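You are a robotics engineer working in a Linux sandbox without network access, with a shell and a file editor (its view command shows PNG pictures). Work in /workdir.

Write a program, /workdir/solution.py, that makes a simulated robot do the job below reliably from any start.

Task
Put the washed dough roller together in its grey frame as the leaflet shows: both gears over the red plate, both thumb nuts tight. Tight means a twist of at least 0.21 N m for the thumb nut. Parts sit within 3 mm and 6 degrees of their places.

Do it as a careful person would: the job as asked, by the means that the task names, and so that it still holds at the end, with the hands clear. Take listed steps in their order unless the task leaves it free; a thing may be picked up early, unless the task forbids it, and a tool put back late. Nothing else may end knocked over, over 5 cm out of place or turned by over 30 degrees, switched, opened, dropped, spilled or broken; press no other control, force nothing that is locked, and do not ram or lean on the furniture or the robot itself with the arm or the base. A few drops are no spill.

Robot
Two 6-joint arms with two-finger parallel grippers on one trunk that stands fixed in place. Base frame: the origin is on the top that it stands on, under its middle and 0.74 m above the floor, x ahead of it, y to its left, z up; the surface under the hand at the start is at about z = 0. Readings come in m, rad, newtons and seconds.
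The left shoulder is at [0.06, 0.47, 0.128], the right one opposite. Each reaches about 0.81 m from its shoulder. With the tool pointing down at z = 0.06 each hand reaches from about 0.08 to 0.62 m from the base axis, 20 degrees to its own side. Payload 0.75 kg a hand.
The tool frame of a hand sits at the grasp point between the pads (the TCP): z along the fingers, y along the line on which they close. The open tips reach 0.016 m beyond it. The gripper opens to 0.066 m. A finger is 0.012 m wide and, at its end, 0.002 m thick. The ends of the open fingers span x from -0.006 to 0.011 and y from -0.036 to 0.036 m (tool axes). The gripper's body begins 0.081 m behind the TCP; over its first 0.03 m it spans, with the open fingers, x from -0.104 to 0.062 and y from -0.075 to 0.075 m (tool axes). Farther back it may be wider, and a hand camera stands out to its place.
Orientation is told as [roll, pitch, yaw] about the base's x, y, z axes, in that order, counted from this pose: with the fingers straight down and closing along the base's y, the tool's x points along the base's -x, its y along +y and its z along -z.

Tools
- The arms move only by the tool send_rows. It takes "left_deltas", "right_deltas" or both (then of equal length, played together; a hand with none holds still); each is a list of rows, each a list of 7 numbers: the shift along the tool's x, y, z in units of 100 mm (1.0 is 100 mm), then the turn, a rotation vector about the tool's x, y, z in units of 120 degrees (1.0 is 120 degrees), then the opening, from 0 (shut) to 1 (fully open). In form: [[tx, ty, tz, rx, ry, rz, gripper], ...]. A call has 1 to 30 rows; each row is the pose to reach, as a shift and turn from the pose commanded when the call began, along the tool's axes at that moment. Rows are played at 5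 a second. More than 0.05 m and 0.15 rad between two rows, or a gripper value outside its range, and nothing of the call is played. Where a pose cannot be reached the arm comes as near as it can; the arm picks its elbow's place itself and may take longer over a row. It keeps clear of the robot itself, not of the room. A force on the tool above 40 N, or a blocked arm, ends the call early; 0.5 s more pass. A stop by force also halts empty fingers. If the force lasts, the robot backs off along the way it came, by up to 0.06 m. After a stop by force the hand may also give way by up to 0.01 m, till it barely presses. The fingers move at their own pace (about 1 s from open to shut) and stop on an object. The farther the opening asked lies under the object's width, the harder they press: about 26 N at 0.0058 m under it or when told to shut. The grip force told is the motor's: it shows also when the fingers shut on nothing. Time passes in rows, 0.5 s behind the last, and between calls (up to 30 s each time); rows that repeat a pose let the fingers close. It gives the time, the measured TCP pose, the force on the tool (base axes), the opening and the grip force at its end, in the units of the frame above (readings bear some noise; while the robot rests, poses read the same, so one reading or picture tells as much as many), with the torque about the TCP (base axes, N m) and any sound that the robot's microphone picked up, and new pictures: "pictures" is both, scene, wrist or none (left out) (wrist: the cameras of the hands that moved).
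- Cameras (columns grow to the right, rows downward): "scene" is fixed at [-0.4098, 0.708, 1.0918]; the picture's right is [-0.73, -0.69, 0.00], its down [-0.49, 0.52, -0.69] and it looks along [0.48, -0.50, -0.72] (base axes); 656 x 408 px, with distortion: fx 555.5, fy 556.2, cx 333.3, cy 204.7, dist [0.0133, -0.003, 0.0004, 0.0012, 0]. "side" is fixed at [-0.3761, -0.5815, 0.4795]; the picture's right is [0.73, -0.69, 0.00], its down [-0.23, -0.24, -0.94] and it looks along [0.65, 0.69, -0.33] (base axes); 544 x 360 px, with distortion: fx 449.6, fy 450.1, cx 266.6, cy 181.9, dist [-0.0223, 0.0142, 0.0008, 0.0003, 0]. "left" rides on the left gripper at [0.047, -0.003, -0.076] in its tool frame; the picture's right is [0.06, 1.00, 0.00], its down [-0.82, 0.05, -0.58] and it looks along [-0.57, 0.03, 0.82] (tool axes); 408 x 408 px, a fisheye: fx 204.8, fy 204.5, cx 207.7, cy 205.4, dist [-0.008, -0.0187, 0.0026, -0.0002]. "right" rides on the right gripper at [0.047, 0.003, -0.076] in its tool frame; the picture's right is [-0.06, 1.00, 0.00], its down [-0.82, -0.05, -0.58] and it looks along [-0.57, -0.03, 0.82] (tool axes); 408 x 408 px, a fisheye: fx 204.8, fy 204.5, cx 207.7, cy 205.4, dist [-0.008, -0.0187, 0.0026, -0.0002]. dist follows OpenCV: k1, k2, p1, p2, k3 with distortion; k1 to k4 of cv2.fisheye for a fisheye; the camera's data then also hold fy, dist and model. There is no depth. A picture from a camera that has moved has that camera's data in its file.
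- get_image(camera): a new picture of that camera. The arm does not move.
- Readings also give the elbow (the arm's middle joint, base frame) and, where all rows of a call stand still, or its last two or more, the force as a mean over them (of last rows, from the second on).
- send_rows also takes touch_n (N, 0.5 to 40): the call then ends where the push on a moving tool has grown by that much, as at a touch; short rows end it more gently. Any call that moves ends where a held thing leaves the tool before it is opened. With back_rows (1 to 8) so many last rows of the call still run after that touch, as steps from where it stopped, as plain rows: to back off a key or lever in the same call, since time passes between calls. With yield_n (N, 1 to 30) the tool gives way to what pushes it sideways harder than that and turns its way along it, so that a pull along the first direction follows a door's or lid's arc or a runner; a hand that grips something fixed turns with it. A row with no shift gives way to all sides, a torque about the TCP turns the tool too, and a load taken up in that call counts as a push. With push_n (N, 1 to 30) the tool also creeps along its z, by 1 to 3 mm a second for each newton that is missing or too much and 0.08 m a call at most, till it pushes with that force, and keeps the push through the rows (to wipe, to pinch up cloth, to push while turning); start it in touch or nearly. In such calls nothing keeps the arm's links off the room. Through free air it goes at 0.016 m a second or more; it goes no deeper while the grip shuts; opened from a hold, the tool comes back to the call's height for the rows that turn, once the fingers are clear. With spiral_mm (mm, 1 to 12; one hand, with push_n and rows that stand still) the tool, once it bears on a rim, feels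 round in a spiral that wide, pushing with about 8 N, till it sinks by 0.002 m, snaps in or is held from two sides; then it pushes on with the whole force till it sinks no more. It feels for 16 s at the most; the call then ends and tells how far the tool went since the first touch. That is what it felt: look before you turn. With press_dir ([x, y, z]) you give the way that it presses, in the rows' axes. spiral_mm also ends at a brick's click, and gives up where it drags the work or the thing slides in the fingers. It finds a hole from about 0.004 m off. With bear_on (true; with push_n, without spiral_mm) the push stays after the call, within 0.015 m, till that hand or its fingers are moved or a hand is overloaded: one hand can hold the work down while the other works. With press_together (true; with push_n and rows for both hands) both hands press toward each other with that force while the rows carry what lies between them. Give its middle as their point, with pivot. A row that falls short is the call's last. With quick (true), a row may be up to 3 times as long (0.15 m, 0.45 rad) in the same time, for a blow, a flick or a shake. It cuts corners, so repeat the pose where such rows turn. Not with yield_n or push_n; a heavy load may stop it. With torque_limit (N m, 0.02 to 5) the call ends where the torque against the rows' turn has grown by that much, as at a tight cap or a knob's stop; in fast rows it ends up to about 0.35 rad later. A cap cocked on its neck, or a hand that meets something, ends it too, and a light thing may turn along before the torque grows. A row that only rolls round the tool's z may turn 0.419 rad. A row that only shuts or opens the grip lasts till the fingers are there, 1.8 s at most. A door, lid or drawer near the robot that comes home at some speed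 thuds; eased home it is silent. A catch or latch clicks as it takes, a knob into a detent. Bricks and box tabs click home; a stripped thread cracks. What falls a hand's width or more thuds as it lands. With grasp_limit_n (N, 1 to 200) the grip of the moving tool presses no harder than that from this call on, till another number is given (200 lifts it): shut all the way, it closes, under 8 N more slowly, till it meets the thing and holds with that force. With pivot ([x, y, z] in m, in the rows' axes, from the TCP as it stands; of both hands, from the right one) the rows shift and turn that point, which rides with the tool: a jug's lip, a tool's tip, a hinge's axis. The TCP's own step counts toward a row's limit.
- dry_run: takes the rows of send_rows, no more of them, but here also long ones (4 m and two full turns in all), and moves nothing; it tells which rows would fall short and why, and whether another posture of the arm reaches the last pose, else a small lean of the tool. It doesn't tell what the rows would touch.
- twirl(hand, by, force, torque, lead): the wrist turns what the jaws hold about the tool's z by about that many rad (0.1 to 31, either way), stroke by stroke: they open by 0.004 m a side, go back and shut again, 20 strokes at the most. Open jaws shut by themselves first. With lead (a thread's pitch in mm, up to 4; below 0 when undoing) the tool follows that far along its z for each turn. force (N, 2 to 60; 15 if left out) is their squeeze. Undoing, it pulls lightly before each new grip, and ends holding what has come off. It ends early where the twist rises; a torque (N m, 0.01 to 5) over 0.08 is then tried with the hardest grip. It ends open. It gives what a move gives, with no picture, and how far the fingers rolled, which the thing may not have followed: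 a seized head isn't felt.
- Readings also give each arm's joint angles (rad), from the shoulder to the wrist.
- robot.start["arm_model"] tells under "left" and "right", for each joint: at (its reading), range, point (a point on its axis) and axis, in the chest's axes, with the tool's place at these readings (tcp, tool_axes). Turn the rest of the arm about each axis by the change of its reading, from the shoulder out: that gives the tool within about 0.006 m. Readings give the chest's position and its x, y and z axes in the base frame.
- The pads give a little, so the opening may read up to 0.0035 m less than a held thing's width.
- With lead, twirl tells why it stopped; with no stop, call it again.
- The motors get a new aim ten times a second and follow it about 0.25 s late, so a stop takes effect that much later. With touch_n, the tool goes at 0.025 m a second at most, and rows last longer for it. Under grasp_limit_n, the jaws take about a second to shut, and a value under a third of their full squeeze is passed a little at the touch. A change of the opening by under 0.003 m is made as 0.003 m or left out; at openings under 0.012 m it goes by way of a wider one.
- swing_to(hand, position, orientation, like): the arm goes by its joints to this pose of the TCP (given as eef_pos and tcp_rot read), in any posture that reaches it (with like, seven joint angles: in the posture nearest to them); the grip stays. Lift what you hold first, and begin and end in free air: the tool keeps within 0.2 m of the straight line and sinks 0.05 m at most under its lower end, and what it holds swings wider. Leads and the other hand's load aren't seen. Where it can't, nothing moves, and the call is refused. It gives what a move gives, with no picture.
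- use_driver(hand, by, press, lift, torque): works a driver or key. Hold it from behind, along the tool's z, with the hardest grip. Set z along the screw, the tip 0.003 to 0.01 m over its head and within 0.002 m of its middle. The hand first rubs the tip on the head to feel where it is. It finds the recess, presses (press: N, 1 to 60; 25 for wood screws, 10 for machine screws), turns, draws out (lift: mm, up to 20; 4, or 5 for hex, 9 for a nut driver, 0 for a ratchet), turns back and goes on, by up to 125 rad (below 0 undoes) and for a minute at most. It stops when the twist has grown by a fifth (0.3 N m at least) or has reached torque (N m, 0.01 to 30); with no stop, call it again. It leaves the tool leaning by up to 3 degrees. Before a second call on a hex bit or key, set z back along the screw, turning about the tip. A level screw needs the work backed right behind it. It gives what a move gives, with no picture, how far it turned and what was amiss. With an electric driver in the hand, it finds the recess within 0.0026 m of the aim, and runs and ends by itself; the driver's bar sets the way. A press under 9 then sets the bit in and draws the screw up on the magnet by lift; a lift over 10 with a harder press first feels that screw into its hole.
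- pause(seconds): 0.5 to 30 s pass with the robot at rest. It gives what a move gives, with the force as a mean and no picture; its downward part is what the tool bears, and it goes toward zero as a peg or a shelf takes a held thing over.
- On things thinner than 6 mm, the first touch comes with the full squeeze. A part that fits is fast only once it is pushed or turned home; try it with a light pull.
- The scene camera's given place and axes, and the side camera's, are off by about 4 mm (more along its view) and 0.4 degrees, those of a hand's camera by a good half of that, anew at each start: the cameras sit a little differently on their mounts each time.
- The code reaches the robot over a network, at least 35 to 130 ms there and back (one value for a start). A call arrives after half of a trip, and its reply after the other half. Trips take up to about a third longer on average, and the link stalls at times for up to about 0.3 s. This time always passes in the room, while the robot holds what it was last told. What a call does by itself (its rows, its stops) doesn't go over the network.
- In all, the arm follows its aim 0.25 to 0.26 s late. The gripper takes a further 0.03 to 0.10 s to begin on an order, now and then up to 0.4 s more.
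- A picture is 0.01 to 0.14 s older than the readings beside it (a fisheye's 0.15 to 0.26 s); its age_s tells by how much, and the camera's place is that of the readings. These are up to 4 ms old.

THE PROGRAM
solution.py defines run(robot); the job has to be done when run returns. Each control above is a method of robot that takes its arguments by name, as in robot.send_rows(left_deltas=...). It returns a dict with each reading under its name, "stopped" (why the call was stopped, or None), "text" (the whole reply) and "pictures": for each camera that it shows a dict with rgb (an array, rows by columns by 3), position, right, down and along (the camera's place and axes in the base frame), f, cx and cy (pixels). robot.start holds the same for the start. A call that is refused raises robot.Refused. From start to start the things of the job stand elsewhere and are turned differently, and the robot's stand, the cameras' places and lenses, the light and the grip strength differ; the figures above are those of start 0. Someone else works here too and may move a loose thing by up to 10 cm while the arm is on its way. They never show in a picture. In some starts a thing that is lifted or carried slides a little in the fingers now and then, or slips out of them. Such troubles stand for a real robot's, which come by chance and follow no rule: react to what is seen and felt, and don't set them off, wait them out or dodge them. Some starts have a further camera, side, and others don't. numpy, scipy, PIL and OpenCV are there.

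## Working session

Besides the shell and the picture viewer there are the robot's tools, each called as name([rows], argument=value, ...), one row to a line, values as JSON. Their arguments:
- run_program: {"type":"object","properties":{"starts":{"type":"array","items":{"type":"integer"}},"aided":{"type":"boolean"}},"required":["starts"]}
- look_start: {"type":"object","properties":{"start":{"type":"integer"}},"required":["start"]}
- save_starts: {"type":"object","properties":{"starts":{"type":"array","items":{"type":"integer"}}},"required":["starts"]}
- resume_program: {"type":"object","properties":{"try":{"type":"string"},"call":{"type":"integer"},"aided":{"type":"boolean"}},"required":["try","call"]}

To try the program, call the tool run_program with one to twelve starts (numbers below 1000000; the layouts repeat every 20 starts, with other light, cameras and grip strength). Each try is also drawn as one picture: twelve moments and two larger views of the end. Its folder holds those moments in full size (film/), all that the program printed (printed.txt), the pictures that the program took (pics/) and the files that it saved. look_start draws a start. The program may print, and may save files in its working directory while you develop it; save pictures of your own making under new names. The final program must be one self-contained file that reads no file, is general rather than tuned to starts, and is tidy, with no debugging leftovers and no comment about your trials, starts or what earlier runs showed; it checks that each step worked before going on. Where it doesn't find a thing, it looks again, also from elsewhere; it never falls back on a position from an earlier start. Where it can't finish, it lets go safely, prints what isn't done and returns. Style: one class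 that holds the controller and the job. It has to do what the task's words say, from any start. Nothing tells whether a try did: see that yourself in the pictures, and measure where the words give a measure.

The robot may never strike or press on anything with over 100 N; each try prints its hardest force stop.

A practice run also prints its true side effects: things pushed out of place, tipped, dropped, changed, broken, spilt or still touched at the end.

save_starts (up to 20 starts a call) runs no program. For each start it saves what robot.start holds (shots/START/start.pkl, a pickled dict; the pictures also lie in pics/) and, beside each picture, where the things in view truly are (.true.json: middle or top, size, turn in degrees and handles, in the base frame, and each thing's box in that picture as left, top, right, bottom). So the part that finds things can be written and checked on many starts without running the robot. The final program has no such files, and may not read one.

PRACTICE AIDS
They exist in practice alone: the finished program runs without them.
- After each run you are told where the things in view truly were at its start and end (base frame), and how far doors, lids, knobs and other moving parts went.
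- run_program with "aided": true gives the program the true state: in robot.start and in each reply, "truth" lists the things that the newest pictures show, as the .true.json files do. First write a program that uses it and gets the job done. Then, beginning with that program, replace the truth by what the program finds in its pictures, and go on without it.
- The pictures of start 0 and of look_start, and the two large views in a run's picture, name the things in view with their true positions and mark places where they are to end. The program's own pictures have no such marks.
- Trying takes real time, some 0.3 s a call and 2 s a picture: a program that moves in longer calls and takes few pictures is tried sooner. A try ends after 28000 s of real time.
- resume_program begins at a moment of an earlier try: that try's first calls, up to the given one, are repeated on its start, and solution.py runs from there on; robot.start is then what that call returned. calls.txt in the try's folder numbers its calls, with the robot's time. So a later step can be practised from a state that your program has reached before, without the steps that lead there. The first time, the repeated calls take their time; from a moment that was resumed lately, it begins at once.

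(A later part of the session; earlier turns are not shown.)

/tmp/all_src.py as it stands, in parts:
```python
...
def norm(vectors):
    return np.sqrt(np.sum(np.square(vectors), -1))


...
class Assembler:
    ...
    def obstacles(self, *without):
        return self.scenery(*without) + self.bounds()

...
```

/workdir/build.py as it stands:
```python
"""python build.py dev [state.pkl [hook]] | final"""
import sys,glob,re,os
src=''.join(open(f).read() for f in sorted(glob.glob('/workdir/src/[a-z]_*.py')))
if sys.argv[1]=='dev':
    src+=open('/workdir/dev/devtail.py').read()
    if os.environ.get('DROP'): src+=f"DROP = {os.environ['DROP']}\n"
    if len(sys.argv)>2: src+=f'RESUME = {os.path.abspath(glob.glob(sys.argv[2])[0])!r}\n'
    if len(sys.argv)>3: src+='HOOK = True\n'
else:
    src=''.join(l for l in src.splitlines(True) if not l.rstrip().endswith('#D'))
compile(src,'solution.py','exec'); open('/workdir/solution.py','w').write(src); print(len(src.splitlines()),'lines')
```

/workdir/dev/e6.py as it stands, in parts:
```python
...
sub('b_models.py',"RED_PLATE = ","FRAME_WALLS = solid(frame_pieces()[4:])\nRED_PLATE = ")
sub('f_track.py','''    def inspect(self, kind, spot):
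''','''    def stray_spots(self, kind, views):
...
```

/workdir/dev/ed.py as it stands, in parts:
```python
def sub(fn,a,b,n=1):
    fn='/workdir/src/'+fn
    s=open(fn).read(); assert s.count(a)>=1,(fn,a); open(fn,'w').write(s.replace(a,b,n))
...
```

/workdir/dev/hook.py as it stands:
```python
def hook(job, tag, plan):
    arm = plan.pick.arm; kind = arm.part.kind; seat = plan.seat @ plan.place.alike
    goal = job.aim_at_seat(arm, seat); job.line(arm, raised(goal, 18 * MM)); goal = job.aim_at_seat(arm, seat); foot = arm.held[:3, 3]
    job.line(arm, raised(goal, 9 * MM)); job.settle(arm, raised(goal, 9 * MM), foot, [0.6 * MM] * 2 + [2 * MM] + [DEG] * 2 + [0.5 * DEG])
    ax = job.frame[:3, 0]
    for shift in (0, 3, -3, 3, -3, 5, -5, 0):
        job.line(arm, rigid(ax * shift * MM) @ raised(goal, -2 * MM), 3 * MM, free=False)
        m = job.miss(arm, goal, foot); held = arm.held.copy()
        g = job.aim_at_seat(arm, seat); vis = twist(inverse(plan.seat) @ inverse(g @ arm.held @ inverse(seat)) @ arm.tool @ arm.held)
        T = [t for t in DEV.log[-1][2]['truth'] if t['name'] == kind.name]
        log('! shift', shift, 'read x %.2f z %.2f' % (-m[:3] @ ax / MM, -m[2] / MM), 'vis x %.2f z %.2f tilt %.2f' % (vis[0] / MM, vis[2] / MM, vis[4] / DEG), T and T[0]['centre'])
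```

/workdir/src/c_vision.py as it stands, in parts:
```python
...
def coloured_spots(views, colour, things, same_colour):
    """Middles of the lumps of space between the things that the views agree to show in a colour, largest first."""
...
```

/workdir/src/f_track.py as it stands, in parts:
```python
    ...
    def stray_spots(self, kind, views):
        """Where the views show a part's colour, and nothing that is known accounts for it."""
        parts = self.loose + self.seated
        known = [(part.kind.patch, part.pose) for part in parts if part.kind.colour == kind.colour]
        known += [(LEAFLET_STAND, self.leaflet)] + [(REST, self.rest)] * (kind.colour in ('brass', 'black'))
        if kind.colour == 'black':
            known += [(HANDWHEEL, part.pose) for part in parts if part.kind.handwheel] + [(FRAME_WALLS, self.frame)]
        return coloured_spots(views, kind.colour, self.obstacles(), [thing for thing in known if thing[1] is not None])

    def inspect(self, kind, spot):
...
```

```bash
cd /workdir && cat src/h_act.py; cat dev/devtail.py; cat dev/ed.py
```

```text
    # ------------------------------------------------------------ picking up and putting down

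    def see_held(self, arm, view, hiders):
        """Measures how the part lies in the hand, where it may have slid."""
        kind, pinch = arm.part.kind, arm.tool @ rigid(PINCH)
        pose = arm.tool @ arm.held
        found = match(view, kind, pose, HELD_SLACK, hiders, pinch, spreads=(3, 2.5, 2, 1.5, 1.2, 1, 0.8, 0.8))
        slides = [about(pinch, rigid([x * MM, 0, z * MM], Y * tilt * DEG)) @ pose
                  for x in range(-9, 10, 3) for z in range(-3, 16, 3) for tilt in range(-36, 37, 6)]
        unslid = found
        for count, (_, guess, _) in enumerate(rank(view, kind.shape, slides, hiders, blur=2, alike=True)[:20]):
            if count == 3 and found is unslid and found.quality > 0.65:
                break
            other = match(view, kind, guess, HELD_SLACK, hiders, pinch, spreads=(4, 3, 2, 1.5, 1.2, 1, 0.8, 0.8))
            if other.quality > max(found.quality, unslid.quality + 0.04):
                found = other
        found.motion = found.pose @ inverse(pose)  #D
        log('  held', round(found.quality, 2), round(found.filled, 2), round(found.shown, 2), twist(inverse(pinch) @ found.motion @ pinch) / ([MM] * 3 + [DEG] * 3), 'w', arm.width / MM)  #D
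        snap('held', view, [(kind.shape, found.pose)])  #D
        if found.quality > 0.45:
            arm.held = inverse(arm.tool) @ found.pose
        return found.quality > 0.45

    def grip(self, part, way, pose, rise):
        """Comes down on a part at a pose and shuts the jaws on it. Tells whether they hold it."""
        arm, grasp = way.arm, way.grasp
        goal = pose @ way.alike @ grasp.tool
        arm.grip = min(1.0, (grasp.width + way.room) / FULL_OPENING)
        self.line(arm, raised(goal, rise * 0.8))
        if self.line(arm, raised(goal, 5 * MM)):
            self.settle(arm, goal, PINCH, [1.5 * MM] * 2 + [1.2 * MM] + [1.5 * DEG] * 3, 5)
        if norm(self.miss(arm, goal, PINCH)[:3]) < 5 * MM:
            self.set_jaws(arm, 0)
            log('  gripped', arm.width / MM, self.miss(arm, goal, PINCH) / ([MM] * 3 + [DEG] * 3))  #D
            if 0.5 * grasp.width < arm.width and -6 * MM < arm.width - grasp.width < 3 * MM:
                self.unlist(part)
                shift = (inverse(arm.tool) @ goal)[:3, 3] * [1, 0, 1]
                arm.part, arm.grasp, arm.held = part, grasp, rigid(shift) @ inverse(grasp.tool)
                return True
            self.set_jaws(arm, max(arm.width, grasp.width) + way.room)
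        log('! no grip', self.miss(arm, goal, PINCH) / ([MM] * 3 + [DEG] * 3))  #D
        self.line(arm, raised(arm.tool, rise), free=False)
        return False

    def pick_up(self, part, way):
        """Looks at the part from close by, grips it and lifts it. One that slides to the fingertips is put back."""
        arm, rise = way.arm, self.headroom(part)
        arm.grip = 1.0
        for _ in range(3):
            expected = part.pose
            self.travel(arm, raised(expected @ way.alike @ way.grasp.tool, rise))
            pose = self.notice(self.look(arm), 0.26, part)
            log('  close look', round(part.score, 2), twist(inverse(expected) @ part.pose) / ([MM] * 3 + [DEG] * 3), 'z', pose is not None and round((pose - part.pose)[2, 3] / MM, 1))  #D
            if pose is None or norm((pose - expected)[:3, 3]) < 5 * MM:
                break
        opening = min(way.grasp.width + way.room, FULL_OPENING)
        if pose is None or crowding(part.pose @ way.alike @ way.grasp.tool, opening, self.obstacles(part)) == np.inf:
            return False
        if not self.grip(part, way, pose, rise):
            return False
        self.line(arm, raised(arm.tool, rise), free=rise == LOOK_HEIGHT)
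        self.see_held(arm, self.look(arm), self.scenery())
        if (arm.held @ way.grasp.tool)[2, 3] > 6 * MM and rise == LOOK_HEIGHT:
            log('! put back')  #D
            self.set_down(arm, part.pose @ way.alike)
            return False
        return True

    def let_go(self, arm, room, rise):
        """Opens the jaws a little and draws the hand up."""
        part, arm.part = arm.part, None
        part.pose = arm.tool @ arm.held
        self.set_jaws(arm, arm.width + room + 2 * MM)
        self.line(arm, raised(arm.tool, rise))
        return part

    def set_down(self, arm, pose):
        """Stands the held part on the table."""
        self.travel(arm, raised(pose @ inverse(arm.held), LOOK_HEIGHT))
        self.see_held(arm, self.look(arm), self.scenery())
        goal = pose @ inverse(arm.held)
        self.line(arm, raised(goal, 8 * MM))
        self.line(arm, raised(goal, -5 * MM), 3 * MM, free=False)
        log('  set down', self.miss(arm, goal, PINCH) / ([MM] * 3 + [DEG] * 3))  #D
        if self.height(arm, goal) > 8 * MM:
            self.barred.append((arm.part.kind.body, pose))
            self.line(arm, raised(arm.tool, LOOK_HEIGHT))
            return self.put_aside(arm)
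        part = self.let_go(arm, JAW_ROOM, LOOK_HEIGHT)
        part.pose, part.span = pose, 0.3
        if part.kind.handwheel is not None or pose[2, 2] < 0.9:
            self.tumbled.add(part.kind.name)
        return self.loose.append(part)

    def put_aside(self, arm):
        """Stands the held part on any free spot that the hand can reach as it holds it."""
        kind, things = arm.part.kind, self.obstacles()
        for poses in itertools.islice(self.free_spots(arm.part, kind.rests), 30):
            for pose in (pose @ alike for pose in poses for alike in kind.alike):
                tool = pose @ inverse(arm.held)
                if strain(arm, raised(tool, LOOK_HEIGHT)) + crowding(tool, arm.width + JAW_ROOM, things) < 15:
                    return self.set_down(arm, pose)
        raise RuntimeError('there is no room to put the %s down' % kind.name)

    # ------------------------------------------------------------ setting in

    def frame_in(self, view, hiders):
        """The frame's pose as a picture shows it."""
        found = self.fit_frame(view, self.frame, [thing for thing in hiders if thing[0] is not FRAME])
        log('  frame', round(found.quality, 2), round(found.shown, 2), twist(inverse(self.frame) @ found.pose) / ([MM] * 3 + [DEG] * 3))  #D
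        return found.pose if found.quality > 0.45 else self.frame

    def aim_at_seat(self, arm, seat):
        """The tool pose that seats the held part, from one picture of both the part and the frame."""
        view = self.look(arm)
        self.see_held(arm, view, self.fixtures())
        frame = self.frame_in(view, self.scenery() + [(arm.part.kind.body, arm.tool @ arm.held)])
        snap('seat', view, [(FRAME, frame), (arm.part.kind.shape, arm.tool @ arm.held)], self.scenery())  #D
        return frame @ seat @ inverse(arm.held)

    def height(self, arm, goal):
        """How far the held part is above its seat."""
        return -self.miss(arm, goal, arm.held[:3, 3])[2]

    def can_seat(self, arm, seat):
        """Whether the hand can take the part to its seat the way that the part now lies in it."""
        part, goal = arm.part, self.frame @ seat @ inverse(arm.held)
        lowest = raised(goal, part.way.drop + 2 * MM)
        cost = strain(arm, lowest) + strain(arm, raised(goal, part.kind.entry + 12 * MM))
        return cost + crowding(lowest, arm.width + 4 * MM, self.fixtures() + self.bounds()) < np.inf

    def enter(self, arm, seat):
        """Brings the held part into the mouth of its seat. Returns the seating tool pose, or None."""
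        kind = arm.part.kind
        for offset in OFFERS:
            goal = self.aim_at_seat(arm, seat)
            offered = rigid(self.frame[:3, :2] @ offset * MM) @ goal
            above = raised(offered, kind.entry + 4 * MM)
            if not self.can_seat(arm, seat) or not self.line(arm, above):
                break
            self.settle(arm, above, arm.held[:3, 3], [0.6 * MM] * 2 + [2 * MM] + [DEG] * 2 + [0.5 * DEG])
            if norm(self.miss(arm, above, arm.held[:3, 3])[:2]) > 4 * MM:
                break
            self.line(arm, raised(offered, max(kind.entry - 12 * MM, -2 * MM)), 3 * MM, free=False)
            log('  entered', self.miss(arm, goal, arm.held[:3, 3]) / ([MM] * 3 + [DEG] * 3), 'entry', kind.entry / MM)  #D
            if self.height(arm, goal) < (kind.entry - 5 * MM if kind.handwheel is None else kind.entry + 2 * MM):
                return goal
            self.line(arm, raised(goal, kind.entry + 12 * MM), free=False)
        return None

    def press(self, arm, goal, shift):
        """Presses the held part down and sweeps it along the rollers. Returns how far along it has got."""
        def along():
            return -self.miss(arm, goal, arm.held[:3, 3])[:3] @ self.frame[:3, 0]

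        sweep = np.linspace(along(), shift, int(abs(shift - along()) / MM) + 2)
        self.follow(arm, [joints_for(arm, rigid(self.frame[:3, 0] * way) @ raised(goal, -3 * MM), arm.q[5])
                          for way in sweep], free=False)
        log('  pressed', round(shift / MM, 1), self.miss(arm, goal, arm.held[:3, 3]) / ([MM] * 3 + [DEG] * 3), 'F', self.frame[:3, 0] @ arm.force)  #D
        return along()

    def bed_roller(self, arm, goal):
        """Sweeps the held roller until it is caught between its blocks, and eases it to the middle of its play."""
        ends, way = [], -1
        while len(ends) < 3 or len(ends) < 7 and abs(ends[-1] - ends[-2]) > 3.4 * MM:
            for reach in (3.5, 5, 7):
                end = self.press(arm, goal, way * reach * MM)
                if abs(self.frame[:3, 0] @ arm.force) > 28:
                    break
            ends.append(end)
            way = -way
        middle, level = np.mean(ends[-2:]), raised(goal, self.height(arm, goal) + 1.5 * MM)
        for lead in np.arange(-0.5, 6, 0.5) * MM:
            if way * (self.press(arm, level, middle + way * lead) - middle) > -0.3 * MM:
                break

    def lower(self, arm, goal, seat, drop):
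        """Takes the held part down its guides, a block leaning away from the roller's collar."""
        outward = np.sign(seat[0, 3])
        if arm.part.kind.entry > 0.02:
            lean = rigid(self.frame[:3, 0] * outward * 1.5 * MM)
            self.line(arm, lean @ raised(goal, max(drop, 9 * MM)), 8 * MM, free=False)
        for shift in (1.5 * outward, 3, -3) * (not drop):
            self.press(arm, goal, shift * MM)
            if self.height(arm, goal) < 1.6 * MM:
                break

    def wind_back(self, arm, goal):
        """Lets go of the nut, rolls the wrist back to its limit and grips the nut again."""
        goal = goal @ turn(Z, JOINT_LOW[5] - joints_for(arm, goal)[5])
        self.set_jaws(arm, arm.grasp.width + JAW_ROOM)
        astray = norm(self.miss(arm, goal, np.zeros(3))[:2]) > 3 * MM or arm.tool[:3, 2] @ goal[:3, 2] < np.cos(3 * DEG)
        if astray:
            self.line(arm, raised(arm.tool, 20 * MM), free=False)
            self.line(arm, raised(goal, 20 * MM) @ turn(Z, arm.q[5] - JOINT_LOW[5]))
        self.send(arm, [arm.aim + (JOINT_LOW[5] - arm.aim[5]) * ROLL], 0.4)
        if astray:
            self.line(arm, goal)
        self.settle(arm, goal, np.zeros(3), [0.8 * MM] * 2 + [1.3 * MM] + [DEG] * 2 + [5 * DEG], 4)
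        self.set_jaws(arm, 0)

    def screw_down(self, arm, goal):
        """Runs the held nut down its stud stroke by stroke, and notes the twist that it took."""
        nut, height = arm.part, self.height(arm, goal)
        arm.part, nut.twist, rise, strained = None, 0.0, 0.0, 0.0
        slide = arm.held @ arm.grasp.tool
        goal, arm.held = goal @ slide, inverse(arm.grasp.tool)
        if norm(slide[:2, 3]) > 1.5 * MM or angle_of(slide) > 3 * DEG:
            self.wind_back(arm, raised(goal, height))
        while nut.twist < TWIST and strained < 3 and height > -5 * MM:
            if arm.aim[5] > JOINT_HIGH[5] - 0.01 or arm.width < 0.7 * arm.grasp.width or not arm.aim_known:
                self.wind_back(arm, raised(goal, max(height, 0)))
            step = min(JOINT_HIGH[5] - arm.aim[5], 0.06 if rise > 0.05 else 0.3 if height < 3.5 * MM else 1.5)
            if not self.send(arm, [arm.aim + step * ROLL], 0.3) or arm.width < 0.7 * arm.grasp.width:
                strained += 1
                continue
            height -= step * nut.kind.pitch / (2 * np.pi)
            rise = arm.torque - np.median(arm.idle_torques or arm.torque)
            if rise < 0.05:
                arm.idle_torques.append(arm.torque)
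            else: log('  rise', round(rise, 3), 'h', round(height / MM, 2), 'w', arm.width / MM, 'q', round(arm.q[5], 2))  #D
            nut.twist, strained = max(nut.twist, rise), strained + step * (rise > 0.12)
        log('  screwed', round(nut.twist, 3), 'base', round(np.median(arm.idle_torques), 3), 'h', round(height / MM, 2), 'strained', round(strained, 2))  #D
        arm.part = nut

    def work_home(self, arm, goal):
        """Takes the part that has entered its seat all the way in. Tells whether it felt like that."""
        part = arm.part
        if part.kind.pitch:
            self.screw_down(arm, goal)
            return True
        if part.kind.handwheel is not None:
            self.bed_roller(arm, goal)
        else:
            self.lower(arm, goal, part.seat, part.way.drop)
        log('  seated', self.miss(arm, goal, arm.held[:3, 3]) / ([MM] * 3 + [DEG] * 3))  #D
        return self.height(arm, goal) < part.way.drop + 9 * MM

    def leave_seated(self, arm):
        part = self.let_go(arm, arm.part.way.room, arm.part.kind.hover - arm.part.way.drop)
        part.pose = self.frame @ part.seat
        self.seated.append(part)

    def rework(self, part, offset):
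        """Grips a part again where it sits in the frame, and works it home once more."""
        way, arm = part.way, part.way.arm
        log('! rework', part.kind.name)  #D
        if offset[2, 3] >= way.drop - 3 * MM:
            self.travel(arm, raised(part.pose @ way.alike @ way.grasp.tool, part.kind.hover))
            seat = self.frame_in(self.look(arm), self.scenery()) @ part.seat
            if self.grip(part, way, seat @ offset, part.kind.hover - offset[2, 3]):
                self.work_home(arm, seat @ way.alike @ inverse(arm.held))
                self.leave_seated(arm)

    def measure_seated(self, part):
        """The offset of a part from its seat, as up to three views show it; None if it isn't near there."""
        kind, offsets = part.kind, []
        for arm, tool in self.vantages(part, part.way.arm)[:6:2]:
            arm.grip = 1.0
            self.travel(arm, tool)
            view = self.look(arm)
            frame = self.frame_in(view, self.scenery())
            seat = frame @ part.seat
            hiders = [(shape, frame @ inverse(self.frame) @ pose) for shape, pose in self.scenery(part)]
            ranking = rank(view, kind.shape, [raised(seat, z * MM) for z in range(2, 40, 2)], hiders, alike=True)
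            found = max((match(view, kind, pose, SEATED_SLACK, hiders) for _, pose, _ in [(0, seat, 0)] + ranking[:2]),
                        key=lambda found: found.score)
            log('  check', kind.name, round(found.quality, 2), round(found.filled, 2), round(found.score, 2), round(found.shown, 2), twist(inverse(seat) @ found.pose) / ([MM] * 3 + [DEG] * 3))  #D
            snap('check', view, [(kind.shape, found.pose)], hiders)  #D
            if found.score > 0.4 and found.quality > 0.55:
                offsets.append(twist(inverse(seat) @ found.pose))
                if is_home(offsets[-1], 0.75):
                    return offsets[-1]
        return np.median(offsets, 0) if offsets else None

    def confirm(self, part):
        """Sees that a part is home. If reworking doesn't get it there, it counts as loose again."""
        for attempt in range(3):
            offset = self.measure_seated(part)
            if offset is None:
                self.tumbled.add(part.kind.name)
                log('! absent', part.kind.name)  #D
                return self.unlist(part)
            if is_home(offset) and (not part.kind.pitch or part.twist > TIGHT + TWIST_DOUBT):
                return None
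            rollers = [other for other in self.seated if other.kind.handwheel is not None]
            if attempt == 0 and rollers and part.kind is STEPS[2 * len(rollers)] and 3 * MM < offset[2] < 8 * MM:
                self.rework(rollers[-1], np.eye(4))
            elif attempt < 2:
                self.rework(part, rigid(offset[:3], offset[3:]))
        log('! not home', part.kind.name)  #D
        if part.kind.pitch:
            raise RuntimeError('a thumb nut would not tighten in its place')
        self.unlist(part)
        part.pose, part.span = part.pose @ rigid(offset[:3], offset[3:]), 0.3
        return self.loose.append(part)

    def set_in(self, arm, plan):
        """Brings the held part into its seat, lets go and checks it."""
        part, seat, goal = arm.part, plan.seat @ plan.place.alike, None
        part.seat, part.way = plan.seat, plan.place
        if self.can_seat(arm, seat):
            self.travel(arm, raised(self.frame @ seat @ inverse(arm.held), part.kind.hover))
            checkpoint(self, 'set_in', plan)  #D
            if part.kind.handwheel is not None:
                self.line(arm, raised(self.aim_at_seat(arm, seat), part.kind.entry + 12 * MM))
            goal = self.enter(arm, seat)
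        if goal is not None:
            if self.work_home(arm, goal):
                self.leave_seated(arm)
                return self.confirm(part)
            self.line(arm, raised(goal, part.kind.hover), free=False)
        log('! put aside', goal is None, self.can_seat(arm, seat))  #D
        return self.put_aside(arm)

    # ------------------------------------------------------------ the job

    def move(self, plan):
        """Carries out one planned move, and looks where the part went if it slips on the way."""
        try:
            if self.pick_up(plan.part, plan.pick):
                if plan.spot is None:
                    self.set_in(plan.pick.arm, plan)
                else:
                    self.set_down(plan.pick.arm, plan.spot @ plan.place.alike)
        except InterruptedError:
            arm = next(arm for arm in self.arms if arm.part)
            log('SLIP', arm.part.kind.name, (arm.tool @ arm.held)[:3, 3] / MM)  #D
            checkpoint(self, 'slip', plan)  #D
            self.tumbled.add(arm.part.kind.name)
            arm.part, arm.grip = None, 1.0
            self.line(arm, raised(arm.tool, 0.02))
            self.notice(self.look(arm))

    def fit_all(self, kind):
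        """Sets in all parts of a kind."""
        if not self.wanting(kind): return  #D
        for attempt in range(16):
            checkpoint(self, 'plan', None)  #D
            plan = self.plan(kind)
            for search in range(2):
                if plan is None:
                    self.search(kind)
                    self.tumbled.add(kind.name)
                    plan = self.plan(kind)
            if plan is None:
                raise RuntimeError('no %s was found that a hand can take' % kind.name)
            self.move(plan)
            if not self.wanting(kind):
                return
        raise RuntimeError('a %s would not go in' % kind.name)

    def withdraw(self):
        """Puts down whatever is still held and takes both hands away."""
        for arm in self.arms:
            if arm.part:
                with suppress(RuntimeError, InterruptedError, self.robot.Refused):
                    self.put_aside(arm)
            with suppress(InterruptedError, self.robot.Refused):
                arm.part, arm.grip = None, 1.0
                self.park(arm)

    def run(self):
        try:
            self.survey()
            for kind in STEPS:
                self.fit_all(kind)
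        except (RuntimeError, self.robot.Refused) as error:
            print('Not done: %s. Still to set in: %s.' % (
                error, ', '.join(kind.name for kind in STEPS if self.wanting(kind)) or 'nothing'))
            log('GIVE UP', error)  #D
        self.withdraw()


def run(robot):
    Assembler(robot).run()


# ================================================================ DEV ONLY
import pickle, time, traceback, re, os, sys, ctypes, glob
np.set_printoptions(suppress=True, precision=1, linewidth=200, sign=' ')
for _l in glob.glob(os.path.dirname(np.__file__) + '/../*.libs/*openblas*'):
    for _n in ('scipy_openblas_set_num_threads64_', 'scipy_openblas_set_num_threads', 'openblas_set_num_threads64_', 'openblas_set_num_threads'):
        try: getattr(ctypes.CDLL(_l), _n)(1)
        except Exception: pass
DEV = Bunch(calls=0, notes=[], snaps=[], out=None, pic=None, t0=time.process_time(), truth=None, log=[], npic=0, clock=0)
_SHAPES = {id(FRAME): 'FRAME', id(LEAFLET): 'LEAFLET', id(LEAFLET_STAND): 'LEAFLET_STAND', id(REST): 'REST'}
for _i, _k in enumerate(STEPS):
    _SHAPES[id(_k.body)] = f'STEPS[{_i}].body'; _SHAPES[id(_k.shape)] = f'STEPS[{_i}].shape'
def log(*a):
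    s = ' '.join(('%.1f' % x) if isinstance(x, float) and abs(x) > 1 else str(x) for x in a)
    s = re.sub(r'np\.float\d\d\(([^)]*)\)', r'\1', s); s = re.sub(r'(?<=\S)  +', ' ', s).replace('array', '')
    if DEV.out: DEV.out.write(f'{DEV.calls:3d} p{DEV.npic:<3d}{s}\n'); DEV.out.flush()
    else: print(s)
def notes(text): return ' | '.join(l for l in text.split('\n') if not re.match(r'(clock|left_|right_|chest|stops so far|(left|right) joints allow)', l))[:600]
def note(tag, **k): DEV.notes.append(dict(k, tag=tag, call=DEV.calls))
def snap(tag, view, things, hiders=(), back=0):
    enc = lambda L: [(_SHAPES[id(s)], p) for s, p in L]
    DEV.snaps.append(dict(tag=tag, call=DEV.calls, pic=DEV.npic + back, pose=view.pose, fingers=[p for s, p in view.fingers], things=enc(things), hiders=enc(hiders)))
def _ids():
    d = {}
    for i, k in enumerate(STEPS):
        d[id(k)] = f'STEPS[{i}]'
        for j, s in enumerate(k.seats): d[id(s)] = f'STEPS[{i}].seats[{j}]'
    return d
def checkpoint(job, tag, extra):
    if not DEV.out: return
    ids = _ids()
    with open(f'state_{DEV.calls}_{tag}.pkl', 'wb') as f:
        p = pickle.Pickler(f); p.persistent_id = lambda o: ids.get(id(o))
        p.dump(({k: v for k, v in vars(job).items() if k != 'robot'}, tag, extra))
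    log('CHECKPOINT', tag, 'cpu %.0f clock %.0f' % (time.process_time() - DEV.t0, DEV.clock))
def restore(path, robot=None):
    with open(path, 'rb') as f:
        u = pickle.Unpickler(f); u.persistent_load = lambda s: eval(s); state, tag, extra = u.load()
    job = Assembler.__new__(Assembler); vars(job).update(state); job.robot = robot
    return job, tag, extra
def report_survey(job):
    log('frame', twist(job.frame) * 1e3, 'rms', np.sqrt((job.cal_residual ** 2).mean(1)))
    for a in job.arms: log('errors', a.name, a.errors * 1e3)
    for p in sorted(job.loose, key=lambda p: p.kind.name):
        m = apply(p.pose, p.kind.shape.centre); e = ''
        T = [t for t in DEV.truth.values() if t['name'] == p.kind.name]
        if T: e = min((m - t['centre'] for t in T), key=norm) / MM
        log('  loose', p.kind.name, m / MM, round(p.score, 2), round(p.span, 2), e)
class Proxy:
    def __init__(s, r): s.r = r; s.start = r.start; s.Refused = r.Refused; DEV.truth = {}; s.keep('start', {}, r.start)
    def keep(s, name, k, r):
        for t in r.get('truth') or []: DEV.truth[t['name'], tuple(np.round(t['centre'], 2))] = t
        DEV.clock = r.get('clock', DEV.clock)
        pics = {c: dict(p, rgb=cv2.imencode('.png', np.asarray(p['rgb']))[1]) for c, p in (r.get('pictures') or {}).items()}
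        if name == 'get_image': DEV.npic += 1
        DEV.log.append((name, k, dict(r, pictures=pics)))
        n = notes(r.get('text', ''))
        if n and name not in ('get_image', 'start') and not r.get('stopped') and DEV.out: log('   >', name, n)
    def __getattr__(s, name):
        def call(**k):
            DEV.calls += 1
            r = getattr(s.r, name)(**k); s.keep(name, k, r); return r
        return call
RESUME = None
DROP = 0
_set_in = Assembler.set_in
def _dropping(job, arm, plan):
    if not hasattr(DEV, 'rng'): DEV.rng = np.random.default_rng(int(abs(job.frame[0, 3]) * 1e7)); DEV.dropped = set()
    key = arm.part.kind.name, job.wanting(arm.part.kind)
    if DROP and key not in DEV.dropped:
        DEV.dropped.add(key)
        if DEV.rng.random() < DROP:
            goal = raised(job.frame @ plan.seat @ plan.place.alike @ inverse(arm.held), arm.part.kind.hover)
            path = job.route(arm, joints_for(arm, goal))
            for other in job.arms:
                if other is not arm: job.park(other)
            path = [arm.q] + path; qs = [q for a, b in zip(path, path[1:]) for q in np.linspace(a, b, 20)]
            far = DEV.rng.uniform(0, 0.11)
            k = next(k for k, q in enumerate(qs) if norm((true_tool(arm, q) - goal)[:2, 3]) <= far + 0.001)
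            job.follow(arm, qs[5:k:5] + [qs[k]])
            log('! DROP', arm.part.kind.name, apply(inverse(job.frame), (arm.tool @ arm.held)[:3, 3]) / MM)
            part, arm.part = arm.part, None; job.set_jaws(arm, arm.width + 0.02); arm.part = part
            raise InterruptedError('test')
    return _set_in(job, arm, plan)
Assembler.set_in = _dropping
def run(robot):
    DEV.out = open('log.txt', 'w'); robot = Proxy(robot)
    try:
        if RESUME:
            job, tag, extra = restore(RESUME, robot); DEV.calls = int(os.path.basename(RESUME).split('_')[1]); job.take_reading(robot.start)
            if os.path.exists('/workdir/dev/hook.py') and HOOK:
                exec(open('/workdir/dev/hook.py').read(), globals()); hook(job, tag, extra); return
            if tag != 'plan': job.set_in(extra.pick.arm, extra)
        else: job = Assembler(robot)
        job.run()
    except Exception:
        log(traceback.format_exc()); print(traceback.format_exc()[-400:])
    finally:
        pickle.dump(dict(log=DEV.log, notes=DEV.notes, snaps=DEV.snaps), open('dev.pkl', 'wb'))
        print('calls', DEV.calls, 'pics', DEV.npic, 'cpu %.0f' % (time.process_time() - DEV.t0))
HOOK = False
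def sub(fn,a,b,n=1):
    fn='/workdir/src/'+fn
    s=open(fn).read(); assert s.count(a)>=1,(fn,a); open(fn,'w').write(s.replace(a,b,n))
def cut(fn,a,b):
    s=open('/workdir/src/'+fn).read(); i=s.index(a); return s[i:s.index(b,i+1)]
def swap(fn,a,b,new): sub(fn,cut(fn,a,b),new)
```

```bash
cd /workdir && cat dev/t29.py; cat dev/lib.py; cat dev/sum.py; cat dev/rol.py; cat dev/show.py
```

```text
from lib import *
import resource
job,tag,plan=restore('/workdir/runs/017_start100/state_40_plan.pkl'); d=load('017_start100')
V=[snapview(d,s) for s in d['snaps'] if s['tag']=='notice' and s['call']<=40]
for k in (STEPS[2],STEPS[0],STEPS[4],STEPS[5],STEPS[6],STEPS[1]):
    keep=job.loose; gone=[p for p in keep if p.kind is k][0]; job.loose=[p for p in keep if p is not gone]
    t=time.time(); 
    S=job.stray_spots(k,V); print(k.name,apply(gone.pose,k.patch.centre)*1e3,'%.1fs'%(time.time()-t))
    spot=min(S,key=lambda s:norm(s-apply(gone.pose,k.patch.centre)))
    W=sorted([v for v in V if in_sight(v,spot[None],job.scenery())[0]],key=lambda v:norm(v.pose[:3,3]-spot))[:3]
    t=time.time(); sc,pose=locate(W,k,spot,job.scenery()); print('   ',sc,'%.1fs'%(time.time()-t),pose is not None and (apply(pose,k.patch.centre)*1e3,pose[2,:3],gone.pose[:2,0],pose[:2,0]))
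    job.loose=keep
print(resource.getrusage(0).ru_maxrss/1e3)
"""dev access to the final-style sources"""
import sys,glob,os,pickle,json,time
_src=''.join(open(f).read() for f in sorted(glob.glob('/workdir/src/[a-z]_*.py')))
_src+=open('/workdir/dev/devtail.py').read()
open('/tmp/all_src.py','w').write(_src)
exec(compile(_src,'/tmp/all_src.py','exec'))
np.set_printoptions(suppress=True,precision=2,linewidth=170)
def shot(n): return pickle.load(open(f'/workdir/shots/{n}/start.pkl','rb'))
def truth(n): return json.load(open(f'/workdir/shots/{n}/all.json'))
def overlay(view,things=(),scale=2,gamma=.7,hiders=(),pts=(),label=None,box_=None):
    im=(255*(np.clip(view.rgb,0,255)/255)**gamma).astype(np.uint8)
    im=cv2.resize(im,None,fx=scale,fy=scale,interpolation=cv2.INTER_CUBIC)
    cols=[(255,0,0),(0,255,255),(255,0,255),(0,255,0),(255,255,0),(0,0,255)]
    P=[apply(p,s.points[visible_edges(view,s,p,[h for h in hiders if h[1] is not p],700)[0]]) for s,p in things]+list(pts)
    for i,X_ in enumerate(P):
        if len(X_):
            for u in (project(view,X_)+.5)*scale-.5:
                if abs(u).max()<9999: cv2.circle(im,(int(u[0]*8),int(u[1]*8)),max(1,int(scale*2.5)),cols[i%6],-1,cv2.LINE_AA,3)
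    if box_ is not None:
        x0,y0,x1,y1=[int(v*scale) for v in box_]; im=np.ascontiguousarray(im[y0:y1,x0:x1])
    if label is not None: cv2.putText(im,str(label),(4,16),0,.55,(0,0,0),3); cv2.putText(im,str(label),(4,16),0,.55,(255,255,0),1)
    return im
def sheet(ims,fn='/workdir/v/a.png',cols=3,scale=1):
    h=max(i.shape[0] for i in ims); w=max(i.shape[1] for i in ims)
    o=[np.pad(i,((0,h-i.shape[0]),(0,w-i.shape[1]),(0,0))) for i in ims]
    while len(o)%cols: o.append(o[0]*0)
    im=np.vstack([np.hstack(o[i:i+cols]) for i in range(0,len(o),cols)])
    if scale!=1: im=cv2.resize(im,None,fx=scale,fy=scale,interpolation=cv2.INTER_AREA)
    cv2.imwrite(fn,im[:,:,::-1])

def rundir(r):
    return sorted(glob.glob(f'/workdir/runs/{int(r):03d}_*' if str(r).isdigit() else f'/workdir/runs/{r}'))[0]
def load(r):
    d=pickle.load(open(rundir(r)+'/dev.pkl','rb')); d['pics']=[None]+[next(iter(x['pictures'].values())) for n,k,x in d['log'] if n=='get_image']; return d
def snapview(d,s):
    p=dict(d['pics'][s['pic']]); p['rgb']=cv2.imdecode(p['rgb'],1); v=make_view(p); v.pose=s['pose']
    v.fingers=list(zip([FINGERS[1],FINGERS[-1],RAIL],s['fingers'])); return v
def dec(L): return [(eval(n),p) for n,p in L]

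def unpack_reply(r):
    return dict(r,pictures={c:dict(p,rgb=cv2.imdecode(p['rgb'],1)) for c,p in r['pictures'].items()})
class Tape:
    """gives recorded pictures"""
    def __init__(s,d): s.start=unpack_reply(d['log'][0][2]); s.next=None
    def get_image(s,camera): return unpack_reply(s.next)
def replay_view(job,d,pic):
    """the view number pic as look() would give it"""
    n=0
    for name,k,r in d['log']:
        if name=='get_image':
            n+=1
            if n==pic:
                arm=[a for a in job.arms if a.name==k['camera']][0]; job.robot=Tape(d); job.robot.next=r
                return arm,job.look(arm)
        elif 'left_eef_pos' in r: job.take_reading(r)
"""short summary of the logs of a run: only the unusual lines"""
import sys,glob,re
import numpy as np
for f in sorted(glob.glob(f'/workdir/runs/{sys.argv[1]}*/log.txt')):
    out=[];last='';started=False
    for l in open(f):
        l=l.rstrip(); b=l[8:].strip(); keep=False
        nums=[float(x) for x in re.findall(r'-?\d+\.\d*(?:e-?\d+)?',b)]
        if b.startswith('PLAN'): started=True; last=' '.join(b.split()[1:3]); keep='room' in b
        elif re.match(r'SLIP|STOP|NO PLAN|>|Traceback|\w+Error|GIVE|!',b): keep=True
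        elif b.startswith('screwed'): keep=nums[0]<.29 or abs(nums[2])>2
        elif b.startswith('check'): keep=nums[2]<.4 or max(map(abs,nums[4:7]))>2.5
        elif b.startswith('unlist'): keep=started
        elif b.startswith('close look'): keep=max(map(abs,nums[1:3]))>7
        elif b.startswith('held'): keep=nums[0]<.6 or max(map(abs,nums[3:6]))>3.5 or max(map(abs,nums[6:9]))>4
        elif b.startswith('entered'): keep=-nums[2]>nums[6]-5 and 'roller' not in last or -nums[2]>4 and 'roller' in last
        elif b.startswith('seated') and 'lower' not in last and 'nut' not in last: keep=abs(nums[2])>(3.5 if 'roller' in last else 2)
        elif b.startswith('frame 0'): keep=nums[0]<.6
        if keep and not (out and out[-1][10:50]==l[10:50]) and 'joint 6 at' not in l: out.append(re.sub(r'(\d\.\d\d)\d+',r'\1',l)[:150]+('' if b.startswith('PLAN') else f' <{last}>'))
    print(f.split('/')[-2]); print('\n'.join(out[:int(sys.argv[2]) if len(sys.argv)>2 else 14]))
import glob,re,sys
for f in sorted(glob.glob(f'/workdir/runs/{sys.argv[1]}*/log.txt')):
    last='handwheel roller ?';row=[]
    for l in open(f):
        b=l[8:].strip()
        n=[float(x) for x in re.findall(r'-?\d+\.\d*(?:e-?\d+)?',b)]
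        if b.startswith('PLAN'): last=' '.join(b.split()[1:4]);row=[]
        if 'roller' in last:
            if b.startswith('entered'): row.append(f'E({n[1]},{-n[2]})')
            if b.startswith('pressed'): row.append((f'{n[0]:+.0f}:' if abs(n[0])==7 else '')+f'({n[2]},{-n[3]})')
            if b.startswith('check') and row: print(f.split('/')[3][2:].replace('start',''),last[0],last.split()[2][0],' '.join(row[:4]+['..%d'%len(row)]*(len(row)>5)+row[4:][-1:]),'C',n[4],n[6],n[8]); row=[]
"""show.py run pics(e.g. 3,5-9) [scale] [cols] [raw] [x0,y0,x1,y1]"""
from lib import *
d=load(sys.argv[1]); want=[]
for t in sys.argv[2].split(','):
    a=t.split('-'); want+=list(range(int(a[0]),int(a[-1])+1))
sc=float(sys.argv[3]) if len(sys.argv)>3 else 1.1; ims=[]
raw=len(sys.argv)>5 and sys.argv[5]=='raw'; bx=eval(sys.argv[6]) if len(sys.argv)>6 else None
for n in want:
    S=[s for s in d['snaps'] if s['pic']==n]
    if S:
        s=S[-1]; ims.append(overlay(snapview(d,s),[] if raw else dec(s['things']),sc,hiders=dec(s['hiders']),label=f"p{n} c{s['call']} {s['tag']}",box_=bx))
    elif n<len(d['pics']):
        p=dict(d['pics'][n]); p['rgb']=cv2.imdecode(p['rgb'],1); ims.append(overlay(make_view(p),[],sc,label=f'p{n}',box_=bx))
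sheet(ims,cols=int(sys.argv[4]) if len(sys.argv)>4 else 4)
```

```bash
cd /workdir/dev && timeout 500 python t29.py 2>&1 | cut -c1-260
```

```text
  lumps [(154, ([ 134. , -114.23, 24.09]))]
middle bearing block [ 133.45 -113.9    20.5 ] 0.8s
    0.6942636889694682 5.8s (array([ 132.11, -113.02,   21.54]), array([ 0.  , -0.01,  1.  ]), array([-0.06,  1.  ]), array([-0.07,  1.  ]))
  lumps [(123, ([ 446.82, -134.43, 11.94]))]
lower bearing block [ 449.61 -135.73    9.  ] 0.6s
    0.66089315019846 5.8s (array([ 448.54, -135.96,    9.73]), array([ 0.  ,  0.05,  1.  ]), array([ 0.27,  0.96]), array([ 0.29,  0.96]))
  lumps [(677, ([ 101.1 , 380.47, 50.32])), (653, ([ 100.51, -378.83, 52.51])), (199, ([ 144.88, 70.15, 21.64])), (95, ([ 233.97, 61.96, 51.13])), (46, ([ 350.96, -246.54, 13.67]))]
upper bearing block [ 143.12   70.49   19.  ] 1.0s
    0.6463476992381111 5.9s (array([ 142.69,   71.03,   17.24]), array([-0.02,  1.  ,  0.  ]), array([ 0.59,  0.81]), array([ 0.59,  0.81]))
  lumps [(3158, ([ 352.38, -195.44, 24.71]))]
dough chute [ 355.78 -197.96   17.  ] 0.8s
    0.7302132248878479 6.0s (array([ 356.85, -198.91,   14.56]), array([-0.06,  0.01,  1.  ]), array([ 0.06,  1.  ]), array([ 0.09,  0.99]))
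  lumps [(2209, ([414.15, -20.42, 15.98])), (677, ([ 101.1 , 380.47, 50.32])), (653, ([ 100.51, -378.83, 52.51])), (95, ([ 233.97, 61.96, 51.13])), (46, ([ 350.96, -246.54, 13.67]))]
bridge bar [415.02 -15.28   6.  ] 1.1s
    0.7641085883969201 6.5s (array([419.99, -19.08,   5.91]), array([ 0.  ,  0.04,  1.  ]), array([-0.05,  1.  ]), array([-0.04,  1.  ]))
  lumps [(79, ([ 168.19, 207.03, 62.06])), (2, ([ 175.5, 236. , 117. ]))]
handwheel roller [ 164.53  197.11   36.  ] 0.7s
    0.7723255289702521 7.3s (array([ 165.41,  199.36,   32.84]), array([ 0.  ,  0.32,  0.95]), array([ 0.24, -0.97]), array([ 0.25, -0.97]))
501.408
```

```bash
cd /workdir/dev && python - <<'E'
from ed import *
sub('f_track.py',"""        return coloured_spots(views, kind.colour, self.obstacles(), [thing for thing in known if thing[1] is not None])
""","""        spots = coloured_spots(views, kind.colour, self.obstacles(), [thing for thing in known if thing[1] is not None])
        return [spot for spot in spots if min(norm((spot - arm.shoulder)[:2]) for arm in self.arms) > 0.125]
""")
E
cd /workdir && python build.py dev
```

```text
2030 lines
```

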